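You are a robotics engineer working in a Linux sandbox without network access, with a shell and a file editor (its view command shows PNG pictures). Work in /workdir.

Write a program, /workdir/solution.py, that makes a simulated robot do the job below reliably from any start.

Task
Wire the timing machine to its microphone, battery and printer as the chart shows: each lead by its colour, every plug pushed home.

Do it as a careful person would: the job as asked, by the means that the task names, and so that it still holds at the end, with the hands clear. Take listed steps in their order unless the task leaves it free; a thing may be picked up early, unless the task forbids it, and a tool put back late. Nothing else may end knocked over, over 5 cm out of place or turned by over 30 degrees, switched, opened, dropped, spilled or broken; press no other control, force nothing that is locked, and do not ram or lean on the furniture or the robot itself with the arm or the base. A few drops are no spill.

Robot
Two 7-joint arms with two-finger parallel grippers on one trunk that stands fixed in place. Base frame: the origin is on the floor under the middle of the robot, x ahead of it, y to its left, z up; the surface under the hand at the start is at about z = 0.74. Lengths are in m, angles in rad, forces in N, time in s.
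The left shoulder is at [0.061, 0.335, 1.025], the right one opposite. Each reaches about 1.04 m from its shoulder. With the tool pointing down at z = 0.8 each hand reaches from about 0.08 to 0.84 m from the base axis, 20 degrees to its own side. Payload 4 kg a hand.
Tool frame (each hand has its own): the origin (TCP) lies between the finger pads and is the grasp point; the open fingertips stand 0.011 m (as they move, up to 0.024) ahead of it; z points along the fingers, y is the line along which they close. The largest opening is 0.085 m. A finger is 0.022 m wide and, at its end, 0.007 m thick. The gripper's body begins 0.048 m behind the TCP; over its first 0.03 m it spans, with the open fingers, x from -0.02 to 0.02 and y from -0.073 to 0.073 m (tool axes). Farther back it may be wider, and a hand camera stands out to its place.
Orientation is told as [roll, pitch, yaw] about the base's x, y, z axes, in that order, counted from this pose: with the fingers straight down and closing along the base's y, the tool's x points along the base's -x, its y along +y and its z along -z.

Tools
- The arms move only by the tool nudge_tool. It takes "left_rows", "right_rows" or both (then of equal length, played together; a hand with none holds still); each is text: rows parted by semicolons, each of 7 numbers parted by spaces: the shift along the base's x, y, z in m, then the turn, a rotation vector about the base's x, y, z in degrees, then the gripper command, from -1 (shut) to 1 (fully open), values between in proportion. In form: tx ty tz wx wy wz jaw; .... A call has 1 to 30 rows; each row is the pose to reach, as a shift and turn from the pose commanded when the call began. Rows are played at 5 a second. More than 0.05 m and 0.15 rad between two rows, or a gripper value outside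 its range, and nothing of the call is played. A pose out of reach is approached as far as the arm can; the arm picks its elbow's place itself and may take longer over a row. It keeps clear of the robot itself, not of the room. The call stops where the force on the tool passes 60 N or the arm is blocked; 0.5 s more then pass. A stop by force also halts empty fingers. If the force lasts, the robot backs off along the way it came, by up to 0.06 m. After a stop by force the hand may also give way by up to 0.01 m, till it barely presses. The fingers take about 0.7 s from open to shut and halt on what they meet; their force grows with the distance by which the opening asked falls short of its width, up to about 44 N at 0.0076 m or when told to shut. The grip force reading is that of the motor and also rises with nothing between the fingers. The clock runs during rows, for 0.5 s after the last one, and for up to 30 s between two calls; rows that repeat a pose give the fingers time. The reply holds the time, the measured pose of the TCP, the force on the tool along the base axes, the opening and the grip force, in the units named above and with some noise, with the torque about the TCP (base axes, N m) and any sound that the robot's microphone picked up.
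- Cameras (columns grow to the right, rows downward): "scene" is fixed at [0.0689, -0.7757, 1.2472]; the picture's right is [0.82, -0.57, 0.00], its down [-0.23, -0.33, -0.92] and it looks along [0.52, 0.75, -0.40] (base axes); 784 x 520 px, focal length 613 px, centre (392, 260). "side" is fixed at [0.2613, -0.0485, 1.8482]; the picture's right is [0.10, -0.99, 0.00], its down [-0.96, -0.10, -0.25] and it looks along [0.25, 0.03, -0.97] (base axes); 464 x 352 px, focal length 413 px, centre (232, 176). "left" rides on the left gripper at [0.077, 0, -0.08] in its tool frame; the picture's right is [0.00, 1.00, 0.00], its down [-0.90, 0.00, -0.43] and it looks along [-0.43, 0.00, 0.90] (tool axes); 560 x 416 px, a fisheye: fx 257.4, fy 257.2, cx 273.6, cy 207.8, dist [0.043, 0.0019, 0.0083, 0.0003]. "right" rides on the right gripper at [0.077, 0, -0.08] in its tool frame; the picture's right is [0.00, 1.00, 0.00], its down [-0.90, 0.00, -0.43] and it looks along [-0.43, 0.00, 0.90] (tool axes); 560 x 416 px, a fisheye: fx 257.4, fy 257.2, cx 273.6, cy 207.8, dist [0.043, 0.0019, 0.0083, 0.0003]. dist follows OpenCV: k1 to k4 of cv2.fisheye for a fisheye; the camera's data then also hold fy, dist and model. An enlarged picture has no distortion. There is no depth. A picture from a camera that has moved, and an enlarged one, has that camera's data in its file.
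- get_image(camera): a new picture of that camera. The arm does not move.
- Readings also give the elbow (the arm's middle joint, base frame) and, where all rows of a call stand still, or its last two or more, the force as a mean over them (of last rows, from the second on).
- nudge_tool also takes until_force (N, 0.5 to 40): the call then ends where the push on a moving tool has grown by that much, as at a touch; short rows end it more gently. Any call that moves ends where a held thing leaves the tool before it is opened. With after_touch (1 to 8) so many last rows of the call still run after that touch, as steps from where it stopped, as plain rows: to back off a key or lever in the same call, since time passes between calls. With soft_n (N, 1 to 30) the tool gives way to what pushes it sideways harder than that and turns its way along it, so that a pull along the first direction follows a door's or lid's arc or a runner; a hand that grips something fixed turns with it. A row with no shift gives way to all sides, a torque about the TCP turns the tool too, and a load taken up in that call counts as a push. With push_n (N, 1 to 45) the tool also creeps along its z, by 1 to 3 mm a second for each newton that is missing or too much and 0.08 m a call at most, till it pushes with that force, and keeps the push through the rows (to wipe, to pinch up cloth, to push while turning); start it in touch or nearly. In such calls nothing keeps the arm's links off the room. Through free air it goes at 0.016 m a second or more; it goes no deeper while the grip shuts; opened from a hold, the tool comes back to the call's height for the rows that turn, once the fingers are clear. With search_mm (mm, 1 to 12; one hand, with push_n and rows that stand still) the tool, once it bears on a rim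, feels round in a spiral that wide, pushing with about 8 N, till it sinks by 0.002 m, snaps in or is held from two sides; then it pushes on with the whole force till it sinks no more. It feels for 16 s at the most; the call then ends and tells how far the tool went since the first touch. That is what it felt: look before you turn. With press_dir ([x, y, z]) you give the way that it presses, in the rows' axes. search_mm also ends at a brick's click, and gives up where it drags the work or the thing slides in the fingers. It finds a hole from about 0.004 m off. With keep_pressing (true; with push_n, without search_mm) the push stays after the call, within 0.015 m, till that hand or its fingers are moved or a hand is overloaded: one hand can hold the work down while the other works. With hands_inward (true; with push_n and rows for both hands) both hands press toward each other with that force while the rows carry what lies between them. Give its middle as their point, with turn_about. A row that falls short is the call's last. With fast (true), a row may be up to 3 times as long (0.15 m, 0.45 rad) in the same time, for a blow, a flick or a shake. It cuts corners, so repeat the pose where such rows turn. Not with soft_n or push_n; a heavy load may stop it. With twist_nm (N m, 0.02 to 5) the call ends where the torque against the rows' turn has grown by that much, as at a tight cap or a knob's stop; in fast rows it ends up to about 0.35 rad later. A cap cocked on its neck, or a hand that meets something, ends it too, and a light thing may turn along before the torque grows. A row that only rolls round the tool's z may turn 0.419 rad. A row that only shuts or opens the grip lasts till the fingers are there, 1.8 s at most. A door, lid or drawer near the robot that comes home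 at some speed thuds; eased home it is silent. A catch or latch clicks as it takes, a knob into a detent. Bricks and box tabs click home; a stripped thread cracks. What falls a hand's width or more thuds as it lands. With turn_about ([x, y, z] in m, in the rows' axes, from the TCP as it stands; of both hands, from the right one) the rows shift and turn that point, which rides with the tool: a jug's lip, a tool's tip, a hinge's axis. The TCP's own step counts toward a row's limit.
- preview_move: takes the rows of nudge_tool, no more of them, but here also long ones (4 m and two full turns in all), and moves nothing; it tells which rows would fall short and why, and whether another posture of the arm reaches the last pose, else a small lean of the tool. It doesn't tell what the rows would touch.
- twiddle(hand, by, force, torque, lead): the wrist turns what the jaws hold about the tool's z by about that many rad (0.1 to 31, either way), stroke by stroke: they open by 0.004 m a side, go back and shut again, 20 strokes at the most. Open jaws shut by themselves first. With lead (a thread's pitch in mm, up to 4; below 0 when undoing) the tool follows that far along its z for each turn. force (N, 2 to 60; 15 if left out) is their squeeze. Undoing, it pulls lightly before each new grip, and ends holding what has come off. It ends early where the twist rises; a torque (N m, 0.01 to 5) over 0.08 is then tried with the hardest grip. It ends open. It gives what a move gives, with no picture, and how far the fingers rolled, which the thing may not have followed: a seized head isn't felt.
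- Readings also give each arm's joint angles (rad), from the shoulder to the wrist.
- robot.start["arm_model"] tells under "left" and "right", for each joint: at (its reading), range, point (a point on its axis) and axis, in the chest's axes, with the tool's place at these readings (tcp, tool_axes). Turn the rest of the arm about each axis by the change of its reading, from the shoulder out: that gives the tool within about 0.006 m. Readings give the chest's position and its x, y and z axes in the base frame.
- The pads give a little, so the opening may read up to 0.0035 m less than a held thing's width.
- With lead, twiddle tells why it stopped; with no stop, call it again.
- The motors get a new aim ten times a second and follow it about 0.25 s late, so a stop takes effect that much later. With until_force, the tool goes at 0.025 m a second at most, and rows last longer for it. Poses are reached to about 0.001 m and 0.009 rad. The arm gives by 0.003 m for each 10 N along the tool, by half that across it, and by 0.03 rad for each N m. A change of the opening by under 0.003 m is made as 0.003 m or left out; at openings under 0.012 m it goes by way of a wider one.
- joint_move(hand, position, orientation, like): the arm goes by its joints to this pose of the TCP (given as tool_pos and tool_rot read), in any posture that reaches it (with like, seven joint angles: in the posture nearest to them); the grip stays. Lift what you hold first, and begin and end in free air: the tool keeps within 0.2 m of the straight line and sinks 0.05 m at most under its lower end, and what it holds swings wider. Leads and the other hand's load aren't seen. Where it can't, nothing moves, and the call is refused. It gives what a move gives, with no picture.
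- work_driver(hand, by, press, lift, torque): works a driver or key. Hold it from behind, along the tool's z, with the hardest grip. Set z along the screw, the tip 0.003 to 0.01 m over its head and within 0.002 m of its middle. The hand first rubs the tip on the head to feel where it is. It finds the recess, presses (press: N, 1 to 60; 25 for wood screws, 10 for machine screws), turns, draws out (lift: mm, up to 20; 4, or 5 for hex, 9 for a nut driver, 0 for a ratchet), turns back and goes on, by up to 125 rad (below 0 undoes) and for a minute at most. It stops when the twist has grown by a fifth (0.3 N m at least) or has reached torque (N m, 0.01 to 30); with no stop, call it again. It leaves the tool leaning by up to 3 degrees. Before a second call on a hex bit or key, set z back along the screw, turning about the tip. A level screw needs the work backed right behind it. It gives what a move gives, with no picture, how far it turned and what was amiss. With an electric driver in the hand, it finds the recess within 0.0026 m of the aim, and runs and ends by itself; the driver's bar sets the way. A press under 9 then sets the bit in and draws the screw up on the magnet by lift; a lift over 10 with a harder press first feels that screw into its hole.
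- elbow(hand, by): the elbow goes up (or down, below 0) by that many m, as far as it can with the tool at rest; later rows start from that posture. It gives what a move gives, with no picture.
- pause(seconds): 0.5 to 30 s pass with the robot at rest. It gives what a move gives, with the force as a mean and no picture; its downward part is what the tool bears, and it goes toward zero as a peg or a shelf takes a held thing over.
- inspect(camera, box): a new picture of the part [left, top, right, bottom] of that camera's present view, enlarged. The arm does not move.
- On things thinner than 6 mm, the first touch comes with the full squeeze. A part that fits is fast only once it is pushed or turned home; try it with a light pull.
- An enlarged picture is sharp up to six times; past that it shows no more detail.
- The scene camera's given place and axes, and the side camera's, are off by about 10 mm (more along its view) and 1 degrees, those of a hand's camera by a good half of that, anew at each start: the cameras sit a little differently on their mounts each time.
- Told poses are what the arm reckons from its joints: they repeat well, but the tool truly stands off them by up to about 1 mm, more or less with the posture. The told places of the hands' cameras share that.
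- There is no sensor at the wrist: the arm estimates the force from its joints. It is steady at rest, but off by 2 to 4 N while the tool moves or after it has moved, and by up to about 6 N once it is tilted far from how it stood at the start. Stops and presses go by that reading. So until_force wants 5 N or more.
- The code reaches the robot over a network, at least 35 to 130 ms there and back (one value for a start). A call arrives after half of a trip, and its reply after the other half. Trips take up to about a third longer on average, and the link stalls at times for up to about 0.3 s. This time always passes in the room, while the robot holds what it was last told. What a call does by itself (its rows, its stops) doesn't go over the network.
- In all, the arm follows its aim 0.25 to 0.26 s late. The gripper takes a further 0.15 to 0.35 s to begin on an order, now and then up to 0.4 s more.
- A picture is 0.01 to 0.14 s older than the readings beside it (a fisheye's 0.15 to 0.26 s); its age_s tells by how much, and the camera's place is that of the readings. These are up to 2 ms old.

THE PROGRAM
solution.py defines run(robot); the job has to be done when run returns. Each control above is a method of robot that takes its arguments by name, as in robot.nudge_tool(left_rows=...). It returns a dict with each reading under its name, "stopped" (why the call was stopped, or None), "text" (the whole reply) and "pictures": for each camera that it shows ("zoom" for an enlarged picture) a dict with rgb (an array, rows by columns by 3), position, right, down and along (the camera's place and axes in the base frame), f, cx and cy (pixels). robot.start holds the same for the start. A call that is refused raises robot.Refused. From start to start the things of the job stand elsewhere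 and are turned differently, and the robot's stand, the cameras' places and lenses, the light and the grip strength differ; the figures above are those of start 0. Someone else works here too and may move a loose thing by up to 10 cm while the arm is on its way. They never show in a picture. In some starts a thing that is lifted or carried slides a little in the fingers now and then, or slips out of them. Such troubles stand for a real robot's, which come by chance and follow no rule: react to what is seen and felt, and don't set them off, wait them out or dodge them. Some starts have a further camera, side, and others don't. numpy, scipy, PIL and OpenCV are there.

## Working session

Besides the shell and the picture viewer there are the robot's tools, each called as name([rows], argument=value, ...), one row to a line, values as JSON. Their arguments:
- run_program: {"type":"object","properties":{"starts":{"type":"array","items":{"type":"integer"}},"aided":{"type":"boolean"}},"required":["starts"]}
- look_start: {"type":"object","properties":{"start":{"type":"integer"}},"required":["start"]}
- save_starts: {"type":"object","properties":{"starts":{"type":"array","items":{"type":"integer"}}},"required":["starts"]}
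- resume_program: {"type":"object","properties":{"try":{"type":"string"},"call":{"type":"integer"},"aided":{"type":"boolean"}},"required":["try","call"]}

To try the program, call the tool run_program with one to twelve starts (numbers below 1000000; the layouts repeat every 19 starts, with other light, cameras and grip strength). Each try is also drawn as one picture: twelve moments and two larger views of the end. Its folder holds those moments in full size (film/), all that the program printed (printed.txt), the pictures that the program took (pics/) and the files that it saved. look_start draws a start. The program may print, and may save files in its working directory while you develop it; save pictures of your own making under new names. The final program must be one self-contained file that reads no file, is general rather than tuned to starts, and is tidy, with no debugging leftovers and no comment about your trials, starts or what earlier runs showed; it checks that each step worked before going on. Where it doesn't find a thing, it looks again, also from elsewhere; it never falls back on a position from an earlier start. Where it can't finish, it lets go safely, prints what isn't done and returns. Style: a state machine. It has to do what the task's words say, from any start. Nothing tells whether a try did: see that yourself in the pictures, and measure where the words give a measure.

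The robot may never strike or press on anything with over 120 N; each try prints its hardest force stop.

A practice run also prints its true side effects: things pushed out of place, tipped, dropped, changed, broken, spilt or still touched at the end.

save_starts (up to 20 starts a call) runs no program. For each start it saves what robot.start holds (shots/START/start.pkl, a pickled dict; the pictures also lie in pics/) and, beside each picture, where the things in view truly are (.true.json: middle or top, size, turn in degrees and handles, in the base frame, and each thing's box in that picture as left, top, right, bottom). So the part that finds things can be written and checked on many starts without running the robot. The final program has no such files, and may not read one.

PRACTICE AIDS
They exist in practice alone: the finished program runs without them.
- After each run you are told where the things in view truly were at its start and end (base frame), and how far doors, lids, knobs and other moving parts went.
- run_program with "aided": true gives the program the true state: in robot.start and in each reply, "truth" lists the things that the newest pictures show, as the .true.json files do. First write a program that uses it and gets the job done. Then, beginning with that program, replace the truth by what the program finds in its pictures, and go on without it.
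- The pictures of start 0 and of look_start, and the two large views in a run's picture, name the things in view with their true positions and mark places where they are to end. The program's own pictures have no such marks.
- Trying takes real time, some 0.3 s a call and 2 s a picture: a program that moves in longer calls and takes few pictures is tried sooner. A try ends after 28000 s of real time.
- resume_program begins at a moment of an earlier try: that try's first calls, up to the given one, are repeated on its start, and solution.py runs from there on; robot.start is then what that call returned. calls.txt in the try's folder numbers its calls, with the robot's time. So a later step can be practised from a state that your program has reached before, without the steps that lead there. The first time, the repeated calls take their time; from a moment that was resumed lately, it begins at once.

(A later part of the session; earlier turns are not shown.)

```bash
cd /workdir && wc -l src/*.py && cat src/a_core.py src/d_hand.py
```

```text
   88 src/a_core.py
  239 src/b_front.py
  304 src/c_plug.py
  205 src/d_hand.py
  320 src/e_bench.py
  579 src/f_job.py
   22 src/x_collect.py
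   22 src/x_rec.py
   25 src/x_run.py
 1804 total
from dataclasses import dataclass
from enum import Enum, auto
from itertools import product

import cv2
import numpy as np
from scipy.optimize import least_squares
from scipy.spatial.transform import Rotation

TABLE = 0.74
UP = np.array([0.0, 0.0, 1.0])
FINGERS_DOWN = np.diag([-1.0, 1.0, -1.0])
CAMERA_PLACE = np.array([0.077, 0.0, -0.08])
CAMERA_AXES = np.array([[0.0, 1.0, 0.0], [-0.9026, 0.0, -0.4305], [-0.4305, 0.0, 0.9026]])


def heading(yaw):
    return np.array([np.cos(yaw), np.sin(yaw), 0.0])


def leftward(yaw):
    return np.array([-np.sin(yaw), np.cos(yaw), 0.0])


def wrap(angle):
    return (angle + np.pi) % (2 * np.pi) - np.pi


def turned(yaw, rise=0.0, roll=0.0):
    """Axes (ahead, left, up) as columns, after a roll, a rise of the nose and a yaw."""
    return Rotation.from_euler("xyz", [roll, -rise, yaw]).as_matrix()


def tool_axes(yaw, tilt=0.0, roll=0.0):
    """Tool axes with the fingers swung forward from the vertical by tilt."""
    return turned(yaw, tilt, roll) @ FINGERS_DOWN


def fingertip_reach(tilt):
    """How far the shut fingertips stand ahead of the tool point, and how far below it."""
    return (0.024 * np.sin(tilt) + 0.011 * np.cos(tilt), 0.024 * np.cos(tilt) + 0.011 * abs(np.sin(tilt)))


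def raised(pose, by):
    return pose[0] + by * UP, pose[1]


class View:
    """A picture of a hand camera, placed by the tool's pose and the camera's mount error."""

    def __init__(self, picture, tcp, axes, mount):
        self.picture, self.rgb = picture, picture["rgb"]
        self.tcp, self.axes = tcp, axes
        self.remount(mount)

    def remount(self, mount):
        self.eye = self.tcp + self.axes @ (CAMERA_PLACE + mount[:3] @ CAMERA_AXES)
        self.frame = Rotation.from_rotvec(mount[3:]).as_matrix().T @ CAMERA_AXES @ self.axes.T
        return self

    def project(self, points):
        p = self.picture
        c = (np.asarray(points) - self.eye) @ self.frame.T
        if p.get("model") == "fisheye":
            r = np.maximum(np.hypot(c[..., 0], c[..., 1]), 1e-9)
            t = np.arctan2(r, c[..., 2])
            scale = t * np.polyval([*p["dist"][::-1], 1.0], t * t) / r
        else:
            scale = 1.0 / np.maximum(c[..., 2], 1e-6)
        return np.stack([p["f"] * scale * c[..., 0] + p["cx"],
                         p.get("fy", p["f"]) * scale * c[..., 1] + p["cy"]], -1)

    def footprint(self, point):
        """The size of a pixel at a point."""
        return (point - self.eye) @ self.frame[2] / self.picture["f"]

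    def holds(self, pixels, margin=0):
        rows, columns = self.rgb.shape[:2]
        return np.all((pixels >= margin) & (pixels <= [columns - 1 - margin, rows - 1 - margin]), -1)

    def sample(self, points, image=None):
        """The picture's values at a two-dimensional grid of points."""
        return lookup(self.rgb if image is None else image, self.project(points))


def lookup(image, pixels):
    pixels = np.clip(pixels, -1e4, 1e4).astype(np.float32)
    return cv2.remap(image, pixels[..., 0], pixels[..., 1], cv2.INTER_LINEAR, borderMode=cv2.BORDER_REPLICATE)


# ---------------------------------------------------------------- the hands

FULL_OPENING = 0.085
CLEAR_HEIGHT = TABLE + 0.19
UPPER_ARM, FOREARM, WRIST_TO_TOOL = 0.42, 0.314, 0.31
GIVE = 0.0004
ELBOW_OUT = [-0.6, 0.9, -1.45, 1.7, 1.2, 1.4, 1.9]


def hand_outline(opening):
    """Points on the outside of the gripper, its camera and the wrist, in tool axes."""
    slices = [(0.024, 0.011, opening / 2 + 0.007), (0.008, 0.012, opening / 2 + 0.015),
              (-0.010, 0.014, opening / 2 + 0.018), (-0.027, 0.016, opening / 2 + 0.032),
              (-0.046, 0.016, opening / 3 + 0.047), (-0.064, 0.016, opening / 8 + 0.063),
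              (-0.080, 0.016, opening / 8 + 0.061)]
    points = [(i * x, j * y, z) for z, x, y in slices for i in (-1, 1) for j in (-1, -0.5, 0, 0.5, 1)]
    points += [(x * np.cos(a), y * np.sin(a), z) for a in np.radians(np.arange(0, 360, 30))
               for z, x, y in [(z, 0.038, 0.043) for z in (-0.075, -0.10, -0.125)]
               + [(z, 0.047, 0.047) for z in (-0.15, -0.19, -0.23, -0.27, -0.31)]]
    points += [CAMERA_PLACE + 0.022 * np.array([i, j, k]) for i in (-1, 1) for j in (-1, 1) for k in (-1, 1)]
    return np.array(points)


def hand_distance(points, tcp, axes):
    """How far points are from a hand that holds a plug, taken as rounded bars: fingers, knuckles, wrist, camera."""
    local = (points - tcp) @ axes
    bars = [((0, 0, -0.04), (0, 0, 0.008), 0.026), ((0, -0.046, -0.055), (0, 0.046, -0.055), 0.029),
            ((0, 0, -0.31), (0, 0, -0.11), 0.048), (CAMERA_PLACE, CAMERA_PLACE, 0.035)]
    return np.min([np.linalg.norm(local - np.clip(local, low, high), axis=-1) - radius
                   for low, high, radius in bars], 0)


class Hand:
    """One arm with its gripper and camera."""

    def __init__(self, robot, name, readings):
        self.robot, self.name, self.readings = robot, name, readings
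        self.side = 1 if name == "left" else -1
        self.shoulder = np.array([0.061, 0.335 * self.side, 1.025])
        self.berth = np.array([0.44, 0.48 * self.side, TABLE + 0.33])
        self.lens = robot.start["pictures"][name]
        self.opening = FULL_OPENING
        self.mount, self.lift = np.zeros(6), 0.0
        self.mat_tint = None
        self.parked = False
        self.snapped = False
        self.pressing = None

    def note(self, reply):
        self.readings.clear()
        self.readings.update(reply)

    def read(self, key):
        return np.array(self.readings[f"{self.name}_{key}"])

    @property
    def tcp(self):
        return self.read("tool_pos") - self.lift * UP

    @property
    def axes(self):
        return Rotation.from_euler("xyz", self.read("tool_rot")).as_matrix() @ FINGERS_DOWN

    @property
    def force(self):
        return np.array(self.readings.get(f"{self.name}_mean force", self.read("contact_force")))

    def slack(self, *poses):
        """How much room the arm has at the worst of these poses, before it is fully folded, stretched or twisted."""
        tcp, axes = (np.array(part) for part in zip(*poses))
        span = tcp - WRIST_TO_TOOL * axes[..., 2] - self.shoulder
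        length = np.linalg.norm(span, axis=-1, keepdims=True)
        along = span / length
        left = np.cross(UP, along) / np.linalg.norm(along[..., :2], axis=-1, keepdims=True)
        elbow = 0.766 * self.side * left + 0.643 * np.cross(along, left)
        bend = np.arccos(np.clip((length ** 2 + FOREARM ** 2 - UPPER_ARM ** 2) / (2 * length * FOREARM), -1, 1))
        forearm = np.cos(bend) * along - np.sin(bend) * elbow
        twist = np.arctan2(-self.side * (forearm * axes[..., 1]).sum(-1), (forearm * axes[..., 0]).sum(-1))
        return np.min([length[..., 0] - 0.25, 0.715 - length[..., 0], 0.1 * (2.1 - abs(wrap(twist - 1.0)))], (0, 1))

    def row(self, shift, turn):
        return " ".join(f"{value:.5f}" for value in (*shift, *np.degrees(turn), 2 * self.opening / FULL_OPENING - 1))

    def go(self, tcp=None, axes=None, opening=None, step=0.045, pace=0.12, rest=2, **options):
        """Move straight to a pose, in rows of one step and one pace of turning at most. Returns the last reply."""
        shift = np.zeros(3) if tcp is None else tcp - self.tcp
        turn = np.zeros(3) if axes is None else Rotation.from_matrix(axes @ self.axes.T).as_rotvec()
        self.opening = self.opening if opening is None else opening
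        count = max(np.linalg.norm(shift) / step, np.linalg.norm(turn) / pace, 1)
        calls = int(np.ceil(count / 25))
        count = int(np.ceil(count / calls))
        for call in range(calls):
            shares = [i / count for i in range(1, count + 1)] + [1.0] * (rest if call == calls - 1 else 0)
            rows = ";".join(self.row(shift * share / calls, turn * share / calls) for share in shares)
            reply = self.robot.nudge_tool(**{f"{self.name}_rows": rows}, **options)
            self.note(reply)
            self.parked = False
            self.snapped |= "snap" in str(reply.get("heard"))
            if reply["stopped"]:
                break
        return reply

    def shift(self, by, **options):
        return self.go(self.tcp + by, **options)

    def feel(self, tcp, axes=None, step=0.012, limit=7):
        """Move to a pose unless something keeps holding the hand back. Returns whether it got there."""
        for attempt in range(4):
            start = self.tcp
            if not self.go(tcp, axes, step=step, until_force=limit)["stopped"]:
                return True
            dbg('FELT', self.name, self.tcp, tcp, self.force)  #DBG
            if attempt and np.linalg.norm(self.tcp - start) < 0.02:
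                break
        return False

    def press(self, direction, force):
        """Lean on what the hand touches, and keep doing so. Returns whether it does, without slipping."""
        start, self.pressing = self.tcp, direction.tolist()
        # A stretched arm counts as blocked if the push builds up fully within the call, so the rest comes after it.
        for rest in (3, 2, 1):
            if not self.go(rest=rest, push_n=force, press_dir=self.pressing, keep_pressing=True)["stopped"]:
                break
            dbg('  BLOCKED', rest)  #DBG
        self.note(self.robot.pause(seconds=1.0))
        dbg('  press', self.name, self.read('contact_force'), (self.tcp - start) * 1000)  #DBG
        return -self.read("contact_force") @ direction > 0.45 * force and np.linalg.norm(self.tcp - start) < 0.008

    def relax(self):
        """Stop leaning."""
        if self.pressing:
            start = self.tcp  #DBG
            self.go(rest=7, push_n=4, press_dir=self.pressing)
            dbg('  relax', self.name, self.read('contact_force'), (self.tcp - start) * 1000)  #DBG
            self.pressing = None

    def ease(self, unloaded):
        """Give way to what the hand holds, until the force on it reads about as it did without a load."""
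        for _ in range(4):
            if np.linalg.norm(self.force - unloaded) > 5:
                self.shift(GIVE * (self.force - unloaded), step=0.005, rest=3)

    def is_at(self, tcp, axes, within=0.003):
        turn = Rotation.from_matrix(axes @ self.axes.T).magnitude()
        return np.linalg.norm(tcp - self.tcp) < within and turn < 10 * within

    def rise(self):
        if self.tcp[2] < CLEAR_HEIGHT - 0.01:
            self.shift((CLEAR_HEIGHT - self.tcp[2]) * UP, rest=0)

    def travel(self, tcp, axes, **options):
        """Go to a pose by way of the height that clears every device."""
        self.rise()
        if tcp[2] < CLEAR_HEIGHT - 0.01:
            self.go(np.array([*tcp[:2], CLEAR_HEIGHT]), axes, rest=0, **options)
        self.go(tcp, axes, **options)

    def reaches(self, *poses):
        """Whether the arm can go from where it stands through these poses."""
        rows = ";".join(self.row(tcp - self.tcp, Rotation.from_matrix(axes @ self.axes.T).as_rotvec())
                        for tcp, axes in poses)
        try:
            return "fall short" not in self.robot.preview_move(**{f"{self.name}_rows": rows})["text"]
        except self.robot.Refused:
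            return False

    def park(self):
        """Stand aside, high up, with the elbow out so that the wrist has room to turn."""
        if self.parked:
            return
        self.relax()
        self.rise()
        self.go(self.berth, tool_axes(0.0), rest=0)
        try:
            self.note(self.robot.joint_move(hand=self.name, position=self.berth.tolist(),
                                            orientation=[0.0, 0.0, 0.0], like=ELBOW_OUT))
        except self.robot.Refused:
            pass
        self.parked = True

    def below(self, eye, axes):
        """The tool position that puts the camera at a point."""
        return eye - axes @ (CAMERA_PLACE + self.mount[:3] @ CAMERA_AXES)

    def look(self, points):
        """An enlarged picture of the part of the camera's view that holds these points."""
        pixels = View(self.lens, self.tcp, self.axes, self.mount).project(points)
        size = np.array(self.lens["rgb"].shape[1::-1])
        low = np.clip(pixels.min(0), 0, size - 41)
        high = np.clip(pixels.max(0), low + 40, size - 1)
        reply = self.robot.inspect(camera=self.name, box=[int(value) for value in (*low, *high)])
        return View(reply["pictures"]["zoom"], self.tcp, self.axes, self.mount)

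    def calibrate(self, device, sightings):
        """Fit the camera's mount and a device's pose to several views of it. Returns the misfit left."""
        def cost(p):
            misfits = [device.misfit(view.remount(p[:6]), seen, p[6:]) for view, seen in sightings]
            return np.concatenate([*misfits, p[:6] / np.repeat([0.004, 0.006], 3), p[9:] / 0.0005])

        scale = [0.001] * 3 + [0.004] * 3 + [0.001, 0.001, 0.01, 0.001]
        fit = least_squares(cost, [*self.mount, *device.pose], loss="soft_l1", x_scale=scale)
        self.mount, device.pose = fit.x[:6], fit.x[6:]
        return np.median(abs(fit.fun))
```

```bash
cd /workdir && cat src/f_job.py | head -520
```

```text
# ---------------------------------------------------------------- the job

CARRY_LIFT = 0.070
PLATE_WIDTH = 0.072
BRACING_FORCE, BRACING_SLANT = 42, np.radians(21)
MOST_PUSH = 40
HOME_GAP = 0.0015
# Where the tip is tried in turn: millimetres to the left of the hole's middle and above it.
PECKS = [(0, 0), (0, 1.2), (0, -1.2), (1.2, 0), (-1.2, 0), (0, 2.4), (0, -2.4)]
MOST_TRIES, MOST_PRESSES, MOST_SHIFTS, MOST_STEPS = 12, 4, 3, 700


class State(Enum):
    PREPARE = auto()
    MAKE_ROOM = auto()
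    SCAN = auto()
    CHOOSE = auto()
    INSPECT = auto()
    GRASP = auto()
    CARRY = auto()
    BRACE = auto()
    AIM = auto()
    ENTER = auto()
    DRAW_BACK = auto()
    DRIVE = auto()
    RELEASE = auto()
    VERIFY = auto()
    REGRIP = auto()
    PUT_DOWN = auto()
    FREE = auto()
    CHECK = auto()
    FINISH = auto()
    DONE = auto()


class Hold:
    """How a plug sits in a hand, told as its pose away from where the grip is meant to have it."""

    def __init__(self, hand, lead, tilt):
        self.hand, self.lead, self.off = hand, lead, np.zeros(5)
        self.tcp, self.axes = lead.grip(self.off, tilt)

    @property
    def plug(self):
        """The plug's pose now."""
        turn = self.hand.axes @ self.axes.T
        x, y, z = turn @ turned(*self.off[3:])[:, 0]
        return np.array([*(self.hand.tcp + turn @ (self.off[:3] - self.tcp)), np.arctan2(y, x), np.arcsin(z)])

    def tool_for(self, plug, roll=0.0):
        """The tool pose that brings the plug to a pose."""
        turn = turned(*plug[3:], roll) @ turned(*self.off[3:]).T
        return plug[:3] + turn @ (self.tcp - self.off[:3]), turn @ self.axes

    def is_shut_on_plug(self):
        return abs(self.hand.read("finger_gap") - self.lead.grip_width) < 0.0015

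    def measure(self, view):
        """See how the plug sits. Returns whether it is there and sits well enough to be plugged in."""
        view = View(view.picture, self.tcp, self.axes, self.hand.mount)
        leeway = np.array([0.003, 0.002, 0.003, 0.003, 0.2])
        self.off, share = max((self.lead.fit(view, start, leeway, held=True)
                               for start in (self.off + [by, 0, 0, 0, 0] for by in (0.0, 0.004, -0.004))),
                              key=lambda fit: round(fit[1], 1))
        dbg('held', self.hand.read('finger_gap'), self.off[:3] * 1000, np.degrees(self.off[3:]), share, fit=(view, self.lead, self.off, True))  #DBG
        return self.is_shut_on_plug() and share > 0.55 and abs(self.off[4]) < 0.2 and abs(self.off[0]) < 0.009


class Wiring:
    """The state machine. Each state does one step, checks it, and names the next."""

    def __init__(self, robot):
        self.bench = Bench(robot)
        self.tries = {(lead, end): 0 for lead in self.bench.leads for end in (0, 1)}
        self.presses, self.fumbles = dict(self.tries), dict(self.tries)
        self.home, self.clicked = set(), set()
        self.scans = self.shifts = 0
        self.lead = self.end = self.hand = self.stance = self.plug = self.plan = None
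        self.hold = self.target = self.unloaded = self.microphone_home = None
        self.braced, self.pecks = False, []
        self.problem = None

    def run(self):
        state, steps = State.PREPARE, 0
        while state is not State.DONE:
            steps += 1
            if steps > MOST_STEPS and state is State.CHOOSE:
                self.problem, state = "too many steps", State.FINISH
            dbg('==', state.name, self.lead and self.lead.colour, self.end, self.hand and self.hand.name, tag=state.name + ' ' + (self.lead.colour if self.lead else ''))  #DBG
            state = getattr(self, state.name.lower())()

    @property
    def device(self):
        return self.bench.devices[self.lead.sockets[self.end][0]]

    @property
    def key(self):
        return self.lead, self.end

    def prepare(self):
        """Find the devices and learn where the cameras sit."""
        bench = self.bench
        for hand in bench.hands:
            hand.park()
        if not bench.find_devices(list(bench.devices)):
            self.problem = "a device was not found"
            return State.FINISH
        for hand in sorted(bench.hands, key=lambda hand: hand.parked):
            if not (bench.calibrate(hand) or bench.find_devices([MACHINE]) and bench.calibrate(hand)):
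                self.problem = f"the {hand.name} camera could not be calibrated"
                return State.FINISH
            for name in (MICROPHONE,) if hand.side > 0 else ("battery", "printer"):
                if not bench.locate(hand, bench.devices[name]):
                    self.problem = f"the {name} could not be located"
                    return State.FINISH
        self.microphone_home = bench.devices[MICROPHONE].pose
        return State.CHOOSE

    def make_room(self):
        """Lift the microphone by the ends of its plate and set it a little aside, so that the hands get to it."""
        bench, device = self.bench, self.bench.devices[MICROPHONE]
        hand = self.hand = bench.hands[0]
        self.shifts += 1
        goal = bench.roomy_pose(device, self.microphone_home) if bench.locate(hand, device) else None
        dbg('goal', device.pose, goal)  #DBG
        if goal is None:
            return State.CHOOSE
        grips = [[(device.point(0.0, 0.102, pose) + 0.056 * heading(pose[2]) - 0.008 * axes[:, 2], axes)
                  for pose in (device.pose, goal) for axes in [tool_axes(pose[2], tilt)]]
                 for tilt in np.radians([5, 15, 25])]
        grip, there = max(grips, key=lambda poses: min(hand.slack(*poses) / 4, bench.clearance(poses[0], 0.082, device)))
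        hand.travel(*raised(grip, 0.035), opening=0.082)
        if self.descend(*grip):
            unloaded = hand.force
            hand.go(opening=PLATE_WIDTH - 0.009)
            dbg('plate', hand.read('finger_gap'), hand.force)  #DBG
            if abs(hand.read("finger_gap") - PLATE_WIDTH) < 0.004:
                for _ in range(4):
                    if hand.tcp[2] < grip[0][2] + 0.003 and (unloaded - hand.force)[2] < 15:
                        hand.shift(0.005 * UP, step=0.002)
                        dbg('lifting', (hand.tcp - grip[0]) * 1000, hand.read('tool_rot'), hand.force, hand.read('finger_gap'))  #DBG
                for height in (0.005, 0.002, -0.004):
                    hand.go(*raised(there, height), step=0.003, pace=0.03)
                    dbg('moved', (hand.tcp - there[0]) * 1000, hand.read('tool_rot'), hand.force, hand.read('moment'), hand.read('finger_gap'))  #DBG
                hand.ease(unloaded)
                device.pose = goal
            hand.go(opening=0.082)
        bench.locate(hand, device)
        return State.CHOOSE

    def unseen(self):
        """The leads with a loose plug whose place is not known."""
        bench = self.bench
        return [lead for lead in bench.leads if len(bench.loose[lead]) < len(bench.open_ends(lead))
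                and any(self.tries[lead, end] < MOST_TRIES for end in bench.open_ends(lead))]

    def scan(self):
        """Look down on the table, from ever more places, until every loose plug has been seen."""
        bench = self.bench
        self.scans += 1
        fronts = np.array([device.pose[:2] for device in bench.devices.values()])
        outside = fronts[[0, -1]] + [[0.0, 0.14], [0.0, -0.14]]
        rounds = [fronts - [0.15, 0.0], np.vstack([outside - [0.13, 0.0], fronts - [0.26, 0.0]]),
                  np.vstack([fronts, outside]) - [0.03, 0.05]]
        for places in rounds:
            places = list(places)
            while places and self.unseen():
                wanted = [bench.seat(lead, end)[1] for lead in self.unseen() for end in bench.open_ends(lead)]
                working = [hand.tcp[1] for hand in bench.hands if not hand.parked] or [0.0]
                places.sort(key=lambda p: min(abs(p[1] - y) for y in wanted) + 0.5 * abs(p[1] - working[0]))
                place = places.pop(0)
                hand = bench.hand_for(place[1])
                bench.look_down(hand, place, 0.33)
                bench.survey(hand, place, 0.19)
        return State.CHOOSE

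    def choose(self):
        """Pick the next plug and its socket."""
        bench = self.bench
        if self.shifts < MOST_SHIFTS and not bench.is_handy(bench.devices[MICROPHONE], 0.006):
            return State.MAKE_ROOM
        options = []
        for lead in bench.leads:
            plugs, ends = sorted(bench.loose[lead], key=lambda plug: -plug.pose[1]), bench.open_ends(lead)
            if len(plugs) == 1:
                ends = [min(ends, key=lambda end: abs(bench.seat(lead, end)[1] - plugs[0].pose[1]))]
            for plug, end in zip(plugs, ends):
                if self.tries[lead, end] < MOST_TRIES:
                    options.append((self.effort(lead, end, plug), lead, end, plug.pose))
        if self.unseen() and self.scans < (1 if options else 3):
            return State.SCAN
        if not options:
            return State.CHECK
        dbg([(round(o[0], 1), o[1].colour, o[2]) for o in options])  #DBG
        _, self.lead, self.end, self.plug = min(options, key=lambda option: option[0])
        self.tries[self.key] += 1
        self.scans = 0
        ways = self.ways(*self.key, self.plug)
        self.hand = ways[0].hand if ways else bench.hand_for(self.plug[1])
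        return State.INSPECT

    def effort(self, lead, end, plug):
        """How much speaks against doing this plug next."""
        bench = self.bench
        ways = self.ways(lead, end, plug.pose)
        effort = 3.0 * self.tries[lead, end] + 10.0 * (not plug.free) + 4.0 * (not ways)
        effort += 0.5 * bool(ways and ways[0].hand.parked) - 3.0 * len(bench.plugged[lead])
        for other in bench.loose[lead]:
            if other is not plug:
                spread = (bench.seat(lead, end)[1] - other.pose[1]) * (1 if end == 0 else -1)
                effort += 100.0 * max(0.07 - spread, 0.0)
        ends = [backed(bench.seat(lead, end), by)[:2] for end, by in ((0, 0.03), (0, 0.22), (1, 0.22), (1, 0.03))]
        t = np.linspace(0, 1, 30)[:, None]
        arc = (1 - t) ** 3 * ends[0] + 3 * t * (1 - t) ** 2 * ends[1] + 3 * t * t * (1 - t) * ends[2] + t ** 3 * ends[3]
        for other in bench.leads:
            for sighting in bench.loose[other] if other is not lead else ():
                effort += 1.5 * (np.linalg.norm(arc - middle_of(sighting.pose)[:2], axis=1).min() < 0.03)
        return effort

    def ways(self, lead, end, plug, spare=0.0):
        """The stances in which a plug can go straight from the table to its socket, the best first."""
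        ways = []
        for stance in self.bench.stances(lead, end):
            grip = lead.grip(plug, stance.tilt)
            slack = stance.hand.slack(grip, raised(grip, CARRY_LIFT))
            if slack > spare and self.bench.clearance(grip, lead.opening) > 0.004:
                ways.append((stance.cost - 20 * min(slack, 0.04), stance))
        return [stance for _, stance in sorted(ways, key=lambda way: way[0])]

    def inspect(self):
        """Measure the socket, then the plug from straight above, and see whether it can be taken."""
        bench, hand, lead = self.bench, self.hand, self.lead
        if self.ways(*self.key, self.plug) and not bench.locate(hand, self.device):
            return State.CHOOSE
        middle = middle_of(self.plug)
        bench.look_down(hand, middle, 0.28)
        self.plan = bench.survey(hand, middle + [0.01, 0.0, 0.0], 0.16)
        near = [plug for plug in bench.loose[lead] if np.linalg.norm(middle_of(plug.pose) - middle) < 0.03]
        if not near:
            self.forget(self.plug)
            return State.CHOOSE
        view = hand.look([middle_of(near[0].pose) + [i * 0.045, j * 0.045, 0] for i in (-1, 1) for j in (-1, 1)])
        self.plug, share = lead.fit(view, near[0].pose, np.array([0.003, 0.003, 0.0002, 0.2, 0.002]))
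        free = share > 0.5 and self.plan.is_free(lead, self.plug) and self.fumbles[self.key] < 2
        dbg('overhead', self.plug, share, free, fit=(view, lead, self.plug, False))  #DBG
        if share < 0.3:
            self.forget(near[0].pose)
            return State.CHOOSE
        near[0].pose = self.plug
        ways = self.ways(*self.key, self.plug) if free else []
        for self.stance in ways:
            grip = lead.grip(self.plug, self.stance.tilt)
            route = [grip, raised(grip, CARRY_LIFT), *bench.approach(*self.key, self.stance.tilt, self.stance.roll)]
            if self.stance.hand is hand and hand.reaches(*route):
                dbg('stance', hand.name, np.degrees([self.stance.tilt, self.stance.roll]), len(self.stance.braces))  #DBG
                return State.GRASP
        return State.CHOOSE if ways and all(way.hand is not hand for way in ways) else State.FREE

    def grasp(self):
        """Take the plug from the table by its body."""
        self.hand.travel(*self.lead.grip(self.plug, self.stance.tilt, above=0.05), opening=self.lead.opening)
        if not self.close_in(0.0):
            self.fumbles[self.key] += 1
            return State.CHOOSE
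        self.forget(self.plug)
        return State.CARRY

    def close_in(self, roll):
        """Look once more from just above the plug, and close on its body. Returns whether it is well held."""
        hand, lead, tilt = self.hand, self.lead, self.stance.tilt
        hand.go(*lead.grip(self.plug, tilt, roll, 0.025), step=0.01)
        view = self.look_at_plug(self.plug)
        plug, share = lead.fit(view, self.plug, np.array([0.002, 0.003, 0.002, 0.1, 0.1]), (0.004, 0.002, 0.0007))
        dbg('near', (plug - self.plug)[:3] @ turned(plug[3]) * 1000, np.degrees(plug - self.plug)[3:], share, fit=(view, lead, plug, False))  #DBG
        plug[2] = max(plug[2], TABLE + lead.thickness / 2)
        if share < 0.55 or not self.descend(*lead.grip(plug, tilt, roll), turned(plug[3], 0.0, roll)[:, 2]):
            return False
        self.unloaded = hand.force
        hand.go(opening=0.0)
        self.hold = Hold(hand, lead, tilt)
        if self.hold.measure(self.look_at_plug(self.hold.plug)):
            return True
        hand.go(opening=lead.opening + 0.004)
        return False

    def look_at_plug(self, plug, *more):
        corners = [(s, t, z) for s in (-0.042, 0.012) for t in (-0.016, 0.016) for z in (-0.006, 0.006)]
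        return self.hand.look([*placed(np.array(corners), plug), *more])

    def descend(self, tcp, axes, up=UP):
        """Lower the open fingers to a pose. Returns whether they got there without meeting anything."""
        hand = self.hand
        hand.go(tcp + (hand.tcp - tcp) @ up * up, axes)
        hand.go(tcp + 0.006 * up, axes, step=0.004, until_force=9)
        if (hand.tcp - tcp) @ up < 0.008:
            hand.go(tcp, axes, step=0.0015, until_force=7)
        dbg('descend', (hand.tcp - tcp) * 1000, hand.force)  #DBG
        return (hand.tcp - tcp) @ up < 0.0015

    def forget(self, plug):
        """Drop the sighting of a plug."""
        self.bench.loose[self.lead] = [old for old in self.bench.loose[self.lead] if not overlap(old.pose, plug)]

    def convey(self, tcp, axes):
        """Carry a load level to a pose, drawing back first if a device is in the way. Returns whether it is there."""
        hand = self.hand
        start = hand.tcp
        for back in (0.0, 0.02, 0.04, 0.07, 0.10):
            x = min(start[0], tcp[0]) - back
            corners = [start, np.array([x, *start[1:]]), np.array([x, *tcp[1:]]), tcp] if back else [start, tcp]
            path = [a + share * (b - a) for a, b in zip(corners, corners[1:]) for share in np.linspace(0, 1, 8)]
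            room = [min(self.bench.clearance((point, turn), 0.06) for turn in (hand.axes, axes)) for point in path]
            if min(room) > min(0.025, room[0] - 0.002, room[-1] - 0.002):
                break
        return all(hand.feel(corner, axes if corner[1] == tcp[1] else hand.axes) for corner in corners[1:])

    def sighting_pose(self):
        """The tool pose with the plug before its socket, so placed that the camera sees past it."""
        seat, stance = self.bench.seat(*self.key), self.stance
        before = backed(seat, self.lead.tip_length + SIGHTING_GAP)
        aside = -0.36 * (self.hold.off[1] - self.hand.mount[0])
        before[:3] += turned(seat[3], 0.0, stance.roll) @ [0.0, aside, 0.006 - 0.021 * stance.tilt]
        return self.hold.tool_for(before, stance.roll)

    def carry(self):
        """Lift the plug and bring it in front of its socket."""
        hand, (tcp, axes) = self.hand, self.sighting_pose()
        over = tcp + (CARRY_LIFT + 0.01 - SOCKET_HEIGHT) * UP
        there = (hand.feel(np.array([*hand.tcp[:2], over[2]])) and self.hold.is_shut_on_plug()
                 and self.convey(over, axes) and hand.feel(tcp, axes))
        dbg('carried', there, hand.read('finger_gap'), (hand.tcp - tcp) * 1000, hand.force)  #DBG
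        if not self.hold.is_shut_on_plug():
            hand.go(opening=self.lead.opening)
            return State.CHOOSE
        return State.BRACE if there and hand.is_at(tcp, axes, 0.004) else State.PUT_DOWN

    def brace(self):
        """Hold the device down with the other hand, if that can get there."""
        helper, failed = self.bench.other(self.hand), set()
        self.braced = False
        for place, axes in self.stance.braces:
            tcp = touching(self.device, place, axes)
            if place not in failed and helper.reaches((above(tcp), axes), (tcp, axes)):
                self.braced = self.hold_down(helper, tcp, axes)
                dbg('brace', self.braced, np.array(place), axes[:, 2], axes[:, 0])  #DBG
                if self.braced:
                    break
                helper.park()
                failed.add(place)
        dbg('braced' if self.braced else 'NOT BRACED')  #DBG
        return State.DRIVE if self.end in self.bench.plugged[self.lead] else State.AIM

    def hold_down(self, helper, tcp, axes):
        """Set the shut fingertips on the device's top, press, and draw against the push to come."""
        helper.go(above(tcp), axes, opening=0.0, step=0.03)
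        if not (helper.is_at(above(tcp), axes, 0.006) and helper.feel(tcp + 0.007 * UP, axes, limit=9)):
            return False
        helper.go(tcp - 0.008 * UP, axes, step=0.002, until_force=8)
        dbg('touch', (helper.tcp - tcp) * 1000)  #DBG
        slant = -np.cos(BRACING_SLANT) * UP - np.sin(BRACING_SLANT) * heading(self.device.pose[2])
        return abs(helper.tcp[2] - tcp[2]) < 0.005 and helper.press(slant, BRACING_FORCE)

    def aim(self):
        """See plug and socket in one picture."""
        self.target = self.bench.seat(*self.key)
        view = self.look_at_plug(self.hold.plug, *placed(0.012 * np.vstack([np.eye(3), -np.eye(3)]), self.target))
        socket = self.device.socket_in(view, self.lead.sockets[self.end][1])
        dbg('socket', None if socket is None else (socket - self.target[:3]) * 1000, self.device.score)  #DBG
        if not self.hold.measure(view) or socket is None and self.tries[self.key] < 3:
            return State.PUT_DOWN
        self.target[:3] = self.target[:3] if socket is None else socket
        self.pecks = list(PECKS)
        return State.ENTER

    def depth(self):
        """How far the tip is past the device's front."""
        return (self.hold.plug - self.target)[:3] @ heading(self.target[3]) + self.lead.tip_length

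    def enter(self):
        """Bring the tip into the hole, trying round about if it meets the rim."""
        if not self.pecks:
            return State.PUT_DOWN
        hand, frame, peck = self.hand, turned(self.target[3]), self.pecks.pop(0)

        def at(depth):
            shoulder = frame @ [depth - self.lead.tip_length, *np.divide(peck, 1000)]
            return self.hold.tool_for(self.target + [*shoulder, 0.0, 0.0], self.stance.roll)

        for gap in (0.006, 0.003) if any(peck) else (0.013, 0.007, 0.003):
            hand.go(*at(-gap), step=0.004)
        self.unloaded, hand.snapped = hand.force, False
        dbg('  before', (self.hold.plug - self.target)[:3] @ frame * 1000 + [self.lead.tip_length * 1000, 0, 0], np.degrees(self.hold.plug - self.target)[3:])  #DBG
        hand.go(*at(max(0.0075, 0.4 * self.lead.tip_length)), step=0.0012, rest=3, until_force=12 if self.braced else 8)
        dbg('entry', peck, (self.hold.plug - self.target)[:3] @ frame * 1000 + [self.lead.tip_length * 1000, 0, 0], (self.unloaded - hand.force) @ frame, bool(hand.readings['stopped']))  #DBG
        return State.DRIVE if self.depth() > 0.0012 else State.DRAW_BACK

    def draw_back(self):
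        """Take a tip that did not go in off the device's front."""
        self.hand.ease(self.unloaded)
        self.hand.shift(-(self.depth() + 0.010) * heading(self.target[3]), step=0.003)
        self.bench.note_plugged(*self.key, False)
        return State.ENTER

    def drive(self):
        """Push the plug on in short steps, giving way to side loads, until it has snapped in and bears on its seat."""
        hand, lead, ahead = self.hand, self.lead, heading(self.target[3])
        start, enough = hand.tcp, MOST_PUSH
        for _ in range(20):
            push = (self.unloaded - hand.force) @ ahead
            aside = GIVE * (hand.force - self.unloaded) - (hand.tcp - start)
            aside -= (aside @ ahead) * ahead
            dbg('  drive', (self.hold.plug - self.target)[:3] @ turned(self.target[3]) * 1000, (self.unloaded - hand.force) @ turned(self.target[3]), self.bench.other(hand).force, hand.snapped, bool(hand.readings['stopped']))  #DBG
            if hand.snapped:
                enough = min(enough, max(push, 14) + 7)
            if push > enough and np.linalg.norm(aside) < 0.002 or self.depth() > lead.tip_length + 0.004:
                break
            if hand.shift(0.004 * (push <= enough) * ahead + 0.8 * aside, step=0.002, rest=3)["stopped"]:
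                break
        if hand.snapped:
            self.clicked.add(self.key)
        return State.RELEASE if hand.snapped or self.depth() > 0.5 * lead.tip_length else State.DRAW_BACK

    def release(self):
        """Take the load off, let go of plug and device, and draw away."""
        hand = self.hand
        ahead, _, up = turned(self.target[3], 0.0, self.stance.roll).T
        hand.ease(self.unloaded - 3 * ahead)
        dbg('unloaded', (self.unloaded - hand.force) @ turned(self.target[3]))  #DBG
        hand.go(opening=self.lead.opening + 0.002)
        self.bench.take(hand).shift(0.03 * up - 0.006 * ahead, step=0.01, rest=0)
        hand.shift(0.03 * UP - 0.02 * ahead, rest=0)
        self.bench.note_plugged(*self.key, True)
        return State.VERIFY

    def verify(self):
        """Look at how the plug sits in its socket."""
        hand = self.bench.hand_for(self.device.pose[1])
        if not self.bench.locate(hand, self.device):
            return State.CHOOSE
        return State.REGRIP if self.needs_press(hand) else State.CHOOSE

    def needs_press(self, hand):
        """Note whether the plug is home, part way in or gone. Returns whether it is to be pressed again."""
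        key, seat = self.key, self.bench.seat(*self.key)
        self.plug = self.bench.examine(hand, *key)
        self.home.discard(key)
        if self.plug is None:
            self.bench.note_plugged(*key, False)
            self.clicked.discard(key)
        elif (seat - self.plug)[:3] @ heading(seat[3]) < HOME_GAP and (key in self.clicked or self.presses[key]):
            self.home.add(key)
        return self.plug is not None and key not in self.home and self.presses[key] < MOST_PRESSES

    def regrip(self):
        """Take a plug that is part way in by its body again, and set it straight."""
        bench, lead = self.bench, self.lead
        stances = bench.stances(*self.key)
        self.presses[self.key] += 1
        if not stances:
            return State.CHOOSE
        self.stance = stances[(self.presses[self.key] - 1) % len(stances)]
        hand = self.hand = bench.take(self.stance.hand)
        self.target, tilt, roll = bench.seat(*self.key), self.stance.tilt, self.stance.roll
        tcp, axes = lead.grip(self.plug, tilt, roll, 0.04)
        hand.travel(tcp - 0.02 * heading(self.target[3]), axes, opening=lead.opening)
        if not self.close_in(roll):
            hand.go(tcp - 0.02 * heading(self.target[3]), step=0.01)
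            return State.VERIFY
        hand.snapped, self.pecks = False, []
        plug = self.hold.plug
        gap = self.lead.tip_length - self.depth()
        self.target[:3] = plug[:3] + gap * turned(*plug[3:])[:, 0]
        hand.go(*self.hold.tool_for(backed(self.target, gap), roll))
        return State.BRACE

    def put_down(self):
        """Lay the held plug on the table, to take it afresh."""
        hand, lead = self.bench.take(self.hand), self.lead
        plug = backed(self.hold.plug * [1, 1, 1, 1, 0], 0.02)
        while self.bench.clearance(lead.grip(np.array([*plug[:2], TABLE, *plug[3:]]), self.stance.tilt), 0.1) < 0.005:
            plug = backed(plug, 0.01)
        hand.feel(*lead.grip(plug, self.stance.tilt))
        plug = np.array([*self.hold.plug[:2], TABLE + lead.thickness / 2, plug[3], 0.0])
        hand.go(*lead.grip(plug, self.stance.tilt, above=0.001), step=0.005, until_force=7)
        hand.go(opening=lead.opening)
        self.bench.loose[lead].append(Sighting(plug, 1.0, True))
        return State.CHOOSE

    def free(self):
        """Move a plug that is hemmed in or out of reach to a clear place, by its body or by its cable."""
        bench, lead, plug = self.bench, self.lead, self.plug
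        holds = [(point, yaw, CABLE_OPENING) for point, yaw in self.plan.holds_on(lead, plug)]
        if self.plan.is_free(lead, plug) and self.fumbles[self.key] < 2:
            holds.insert(0, (middle_of(plug), plug[3], lead.opening))
        self.fumbles[self.key] = 0
        clear = self.clear_place()
        dbg('free', plug, clear, len(holds))  #DBG
        for point, yaw, opening in holds[:12]:
            near = np.linalg.norm(point - plug[:3]) < 0.10
            goal = clear if near else backed(plug, 0.045)
            turn = turned(goal[3] - plug[3])
            draw = 0.005 if near and not self.plan.is_covered(lead, plug) else 0.045
            for hand, flip, tilt in product((self.hand, bench.other(self.hand)), (0.0, np.pi), np.radians([0, 20, -12])):
                axes = tool_axes(yaw + flip, tilt)
                tcp = np.array([*(point - 0.024 * axes[:, 2])[:2], TABLE + fingertip_reach(tilt)[1] + 0.0008])
                drawn = tcp - draw * heading(yaw)
                there = np.array([*(goal[:3] + turn @ (tcp - plug[:3]))[:2], tcp[2]]) if near else drawn
                poses = [(tcp, axes), (drawn + 0.008 * UP, axes),
                         (there + (0.06 if near else 0.008) * UP, turn @ axes), (there, turn @ axes)]
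                if hand.slack(*poses) > 0 and min(bench.clearance(pose, opening) for pose in poses) > 0.004:
                    bench.take(hand).rise()
                    if hand.reaches(*poses):
                        dbg('free by', hand.name, point, yaw, flip, opening, tilt)  #DBG
                        self.hand = hand
                        self.relay(poses, opening, goal)
                        return State.CHOOSE
        dbg('NO HOLD')  #DBG
        return State.CHOOSE
```

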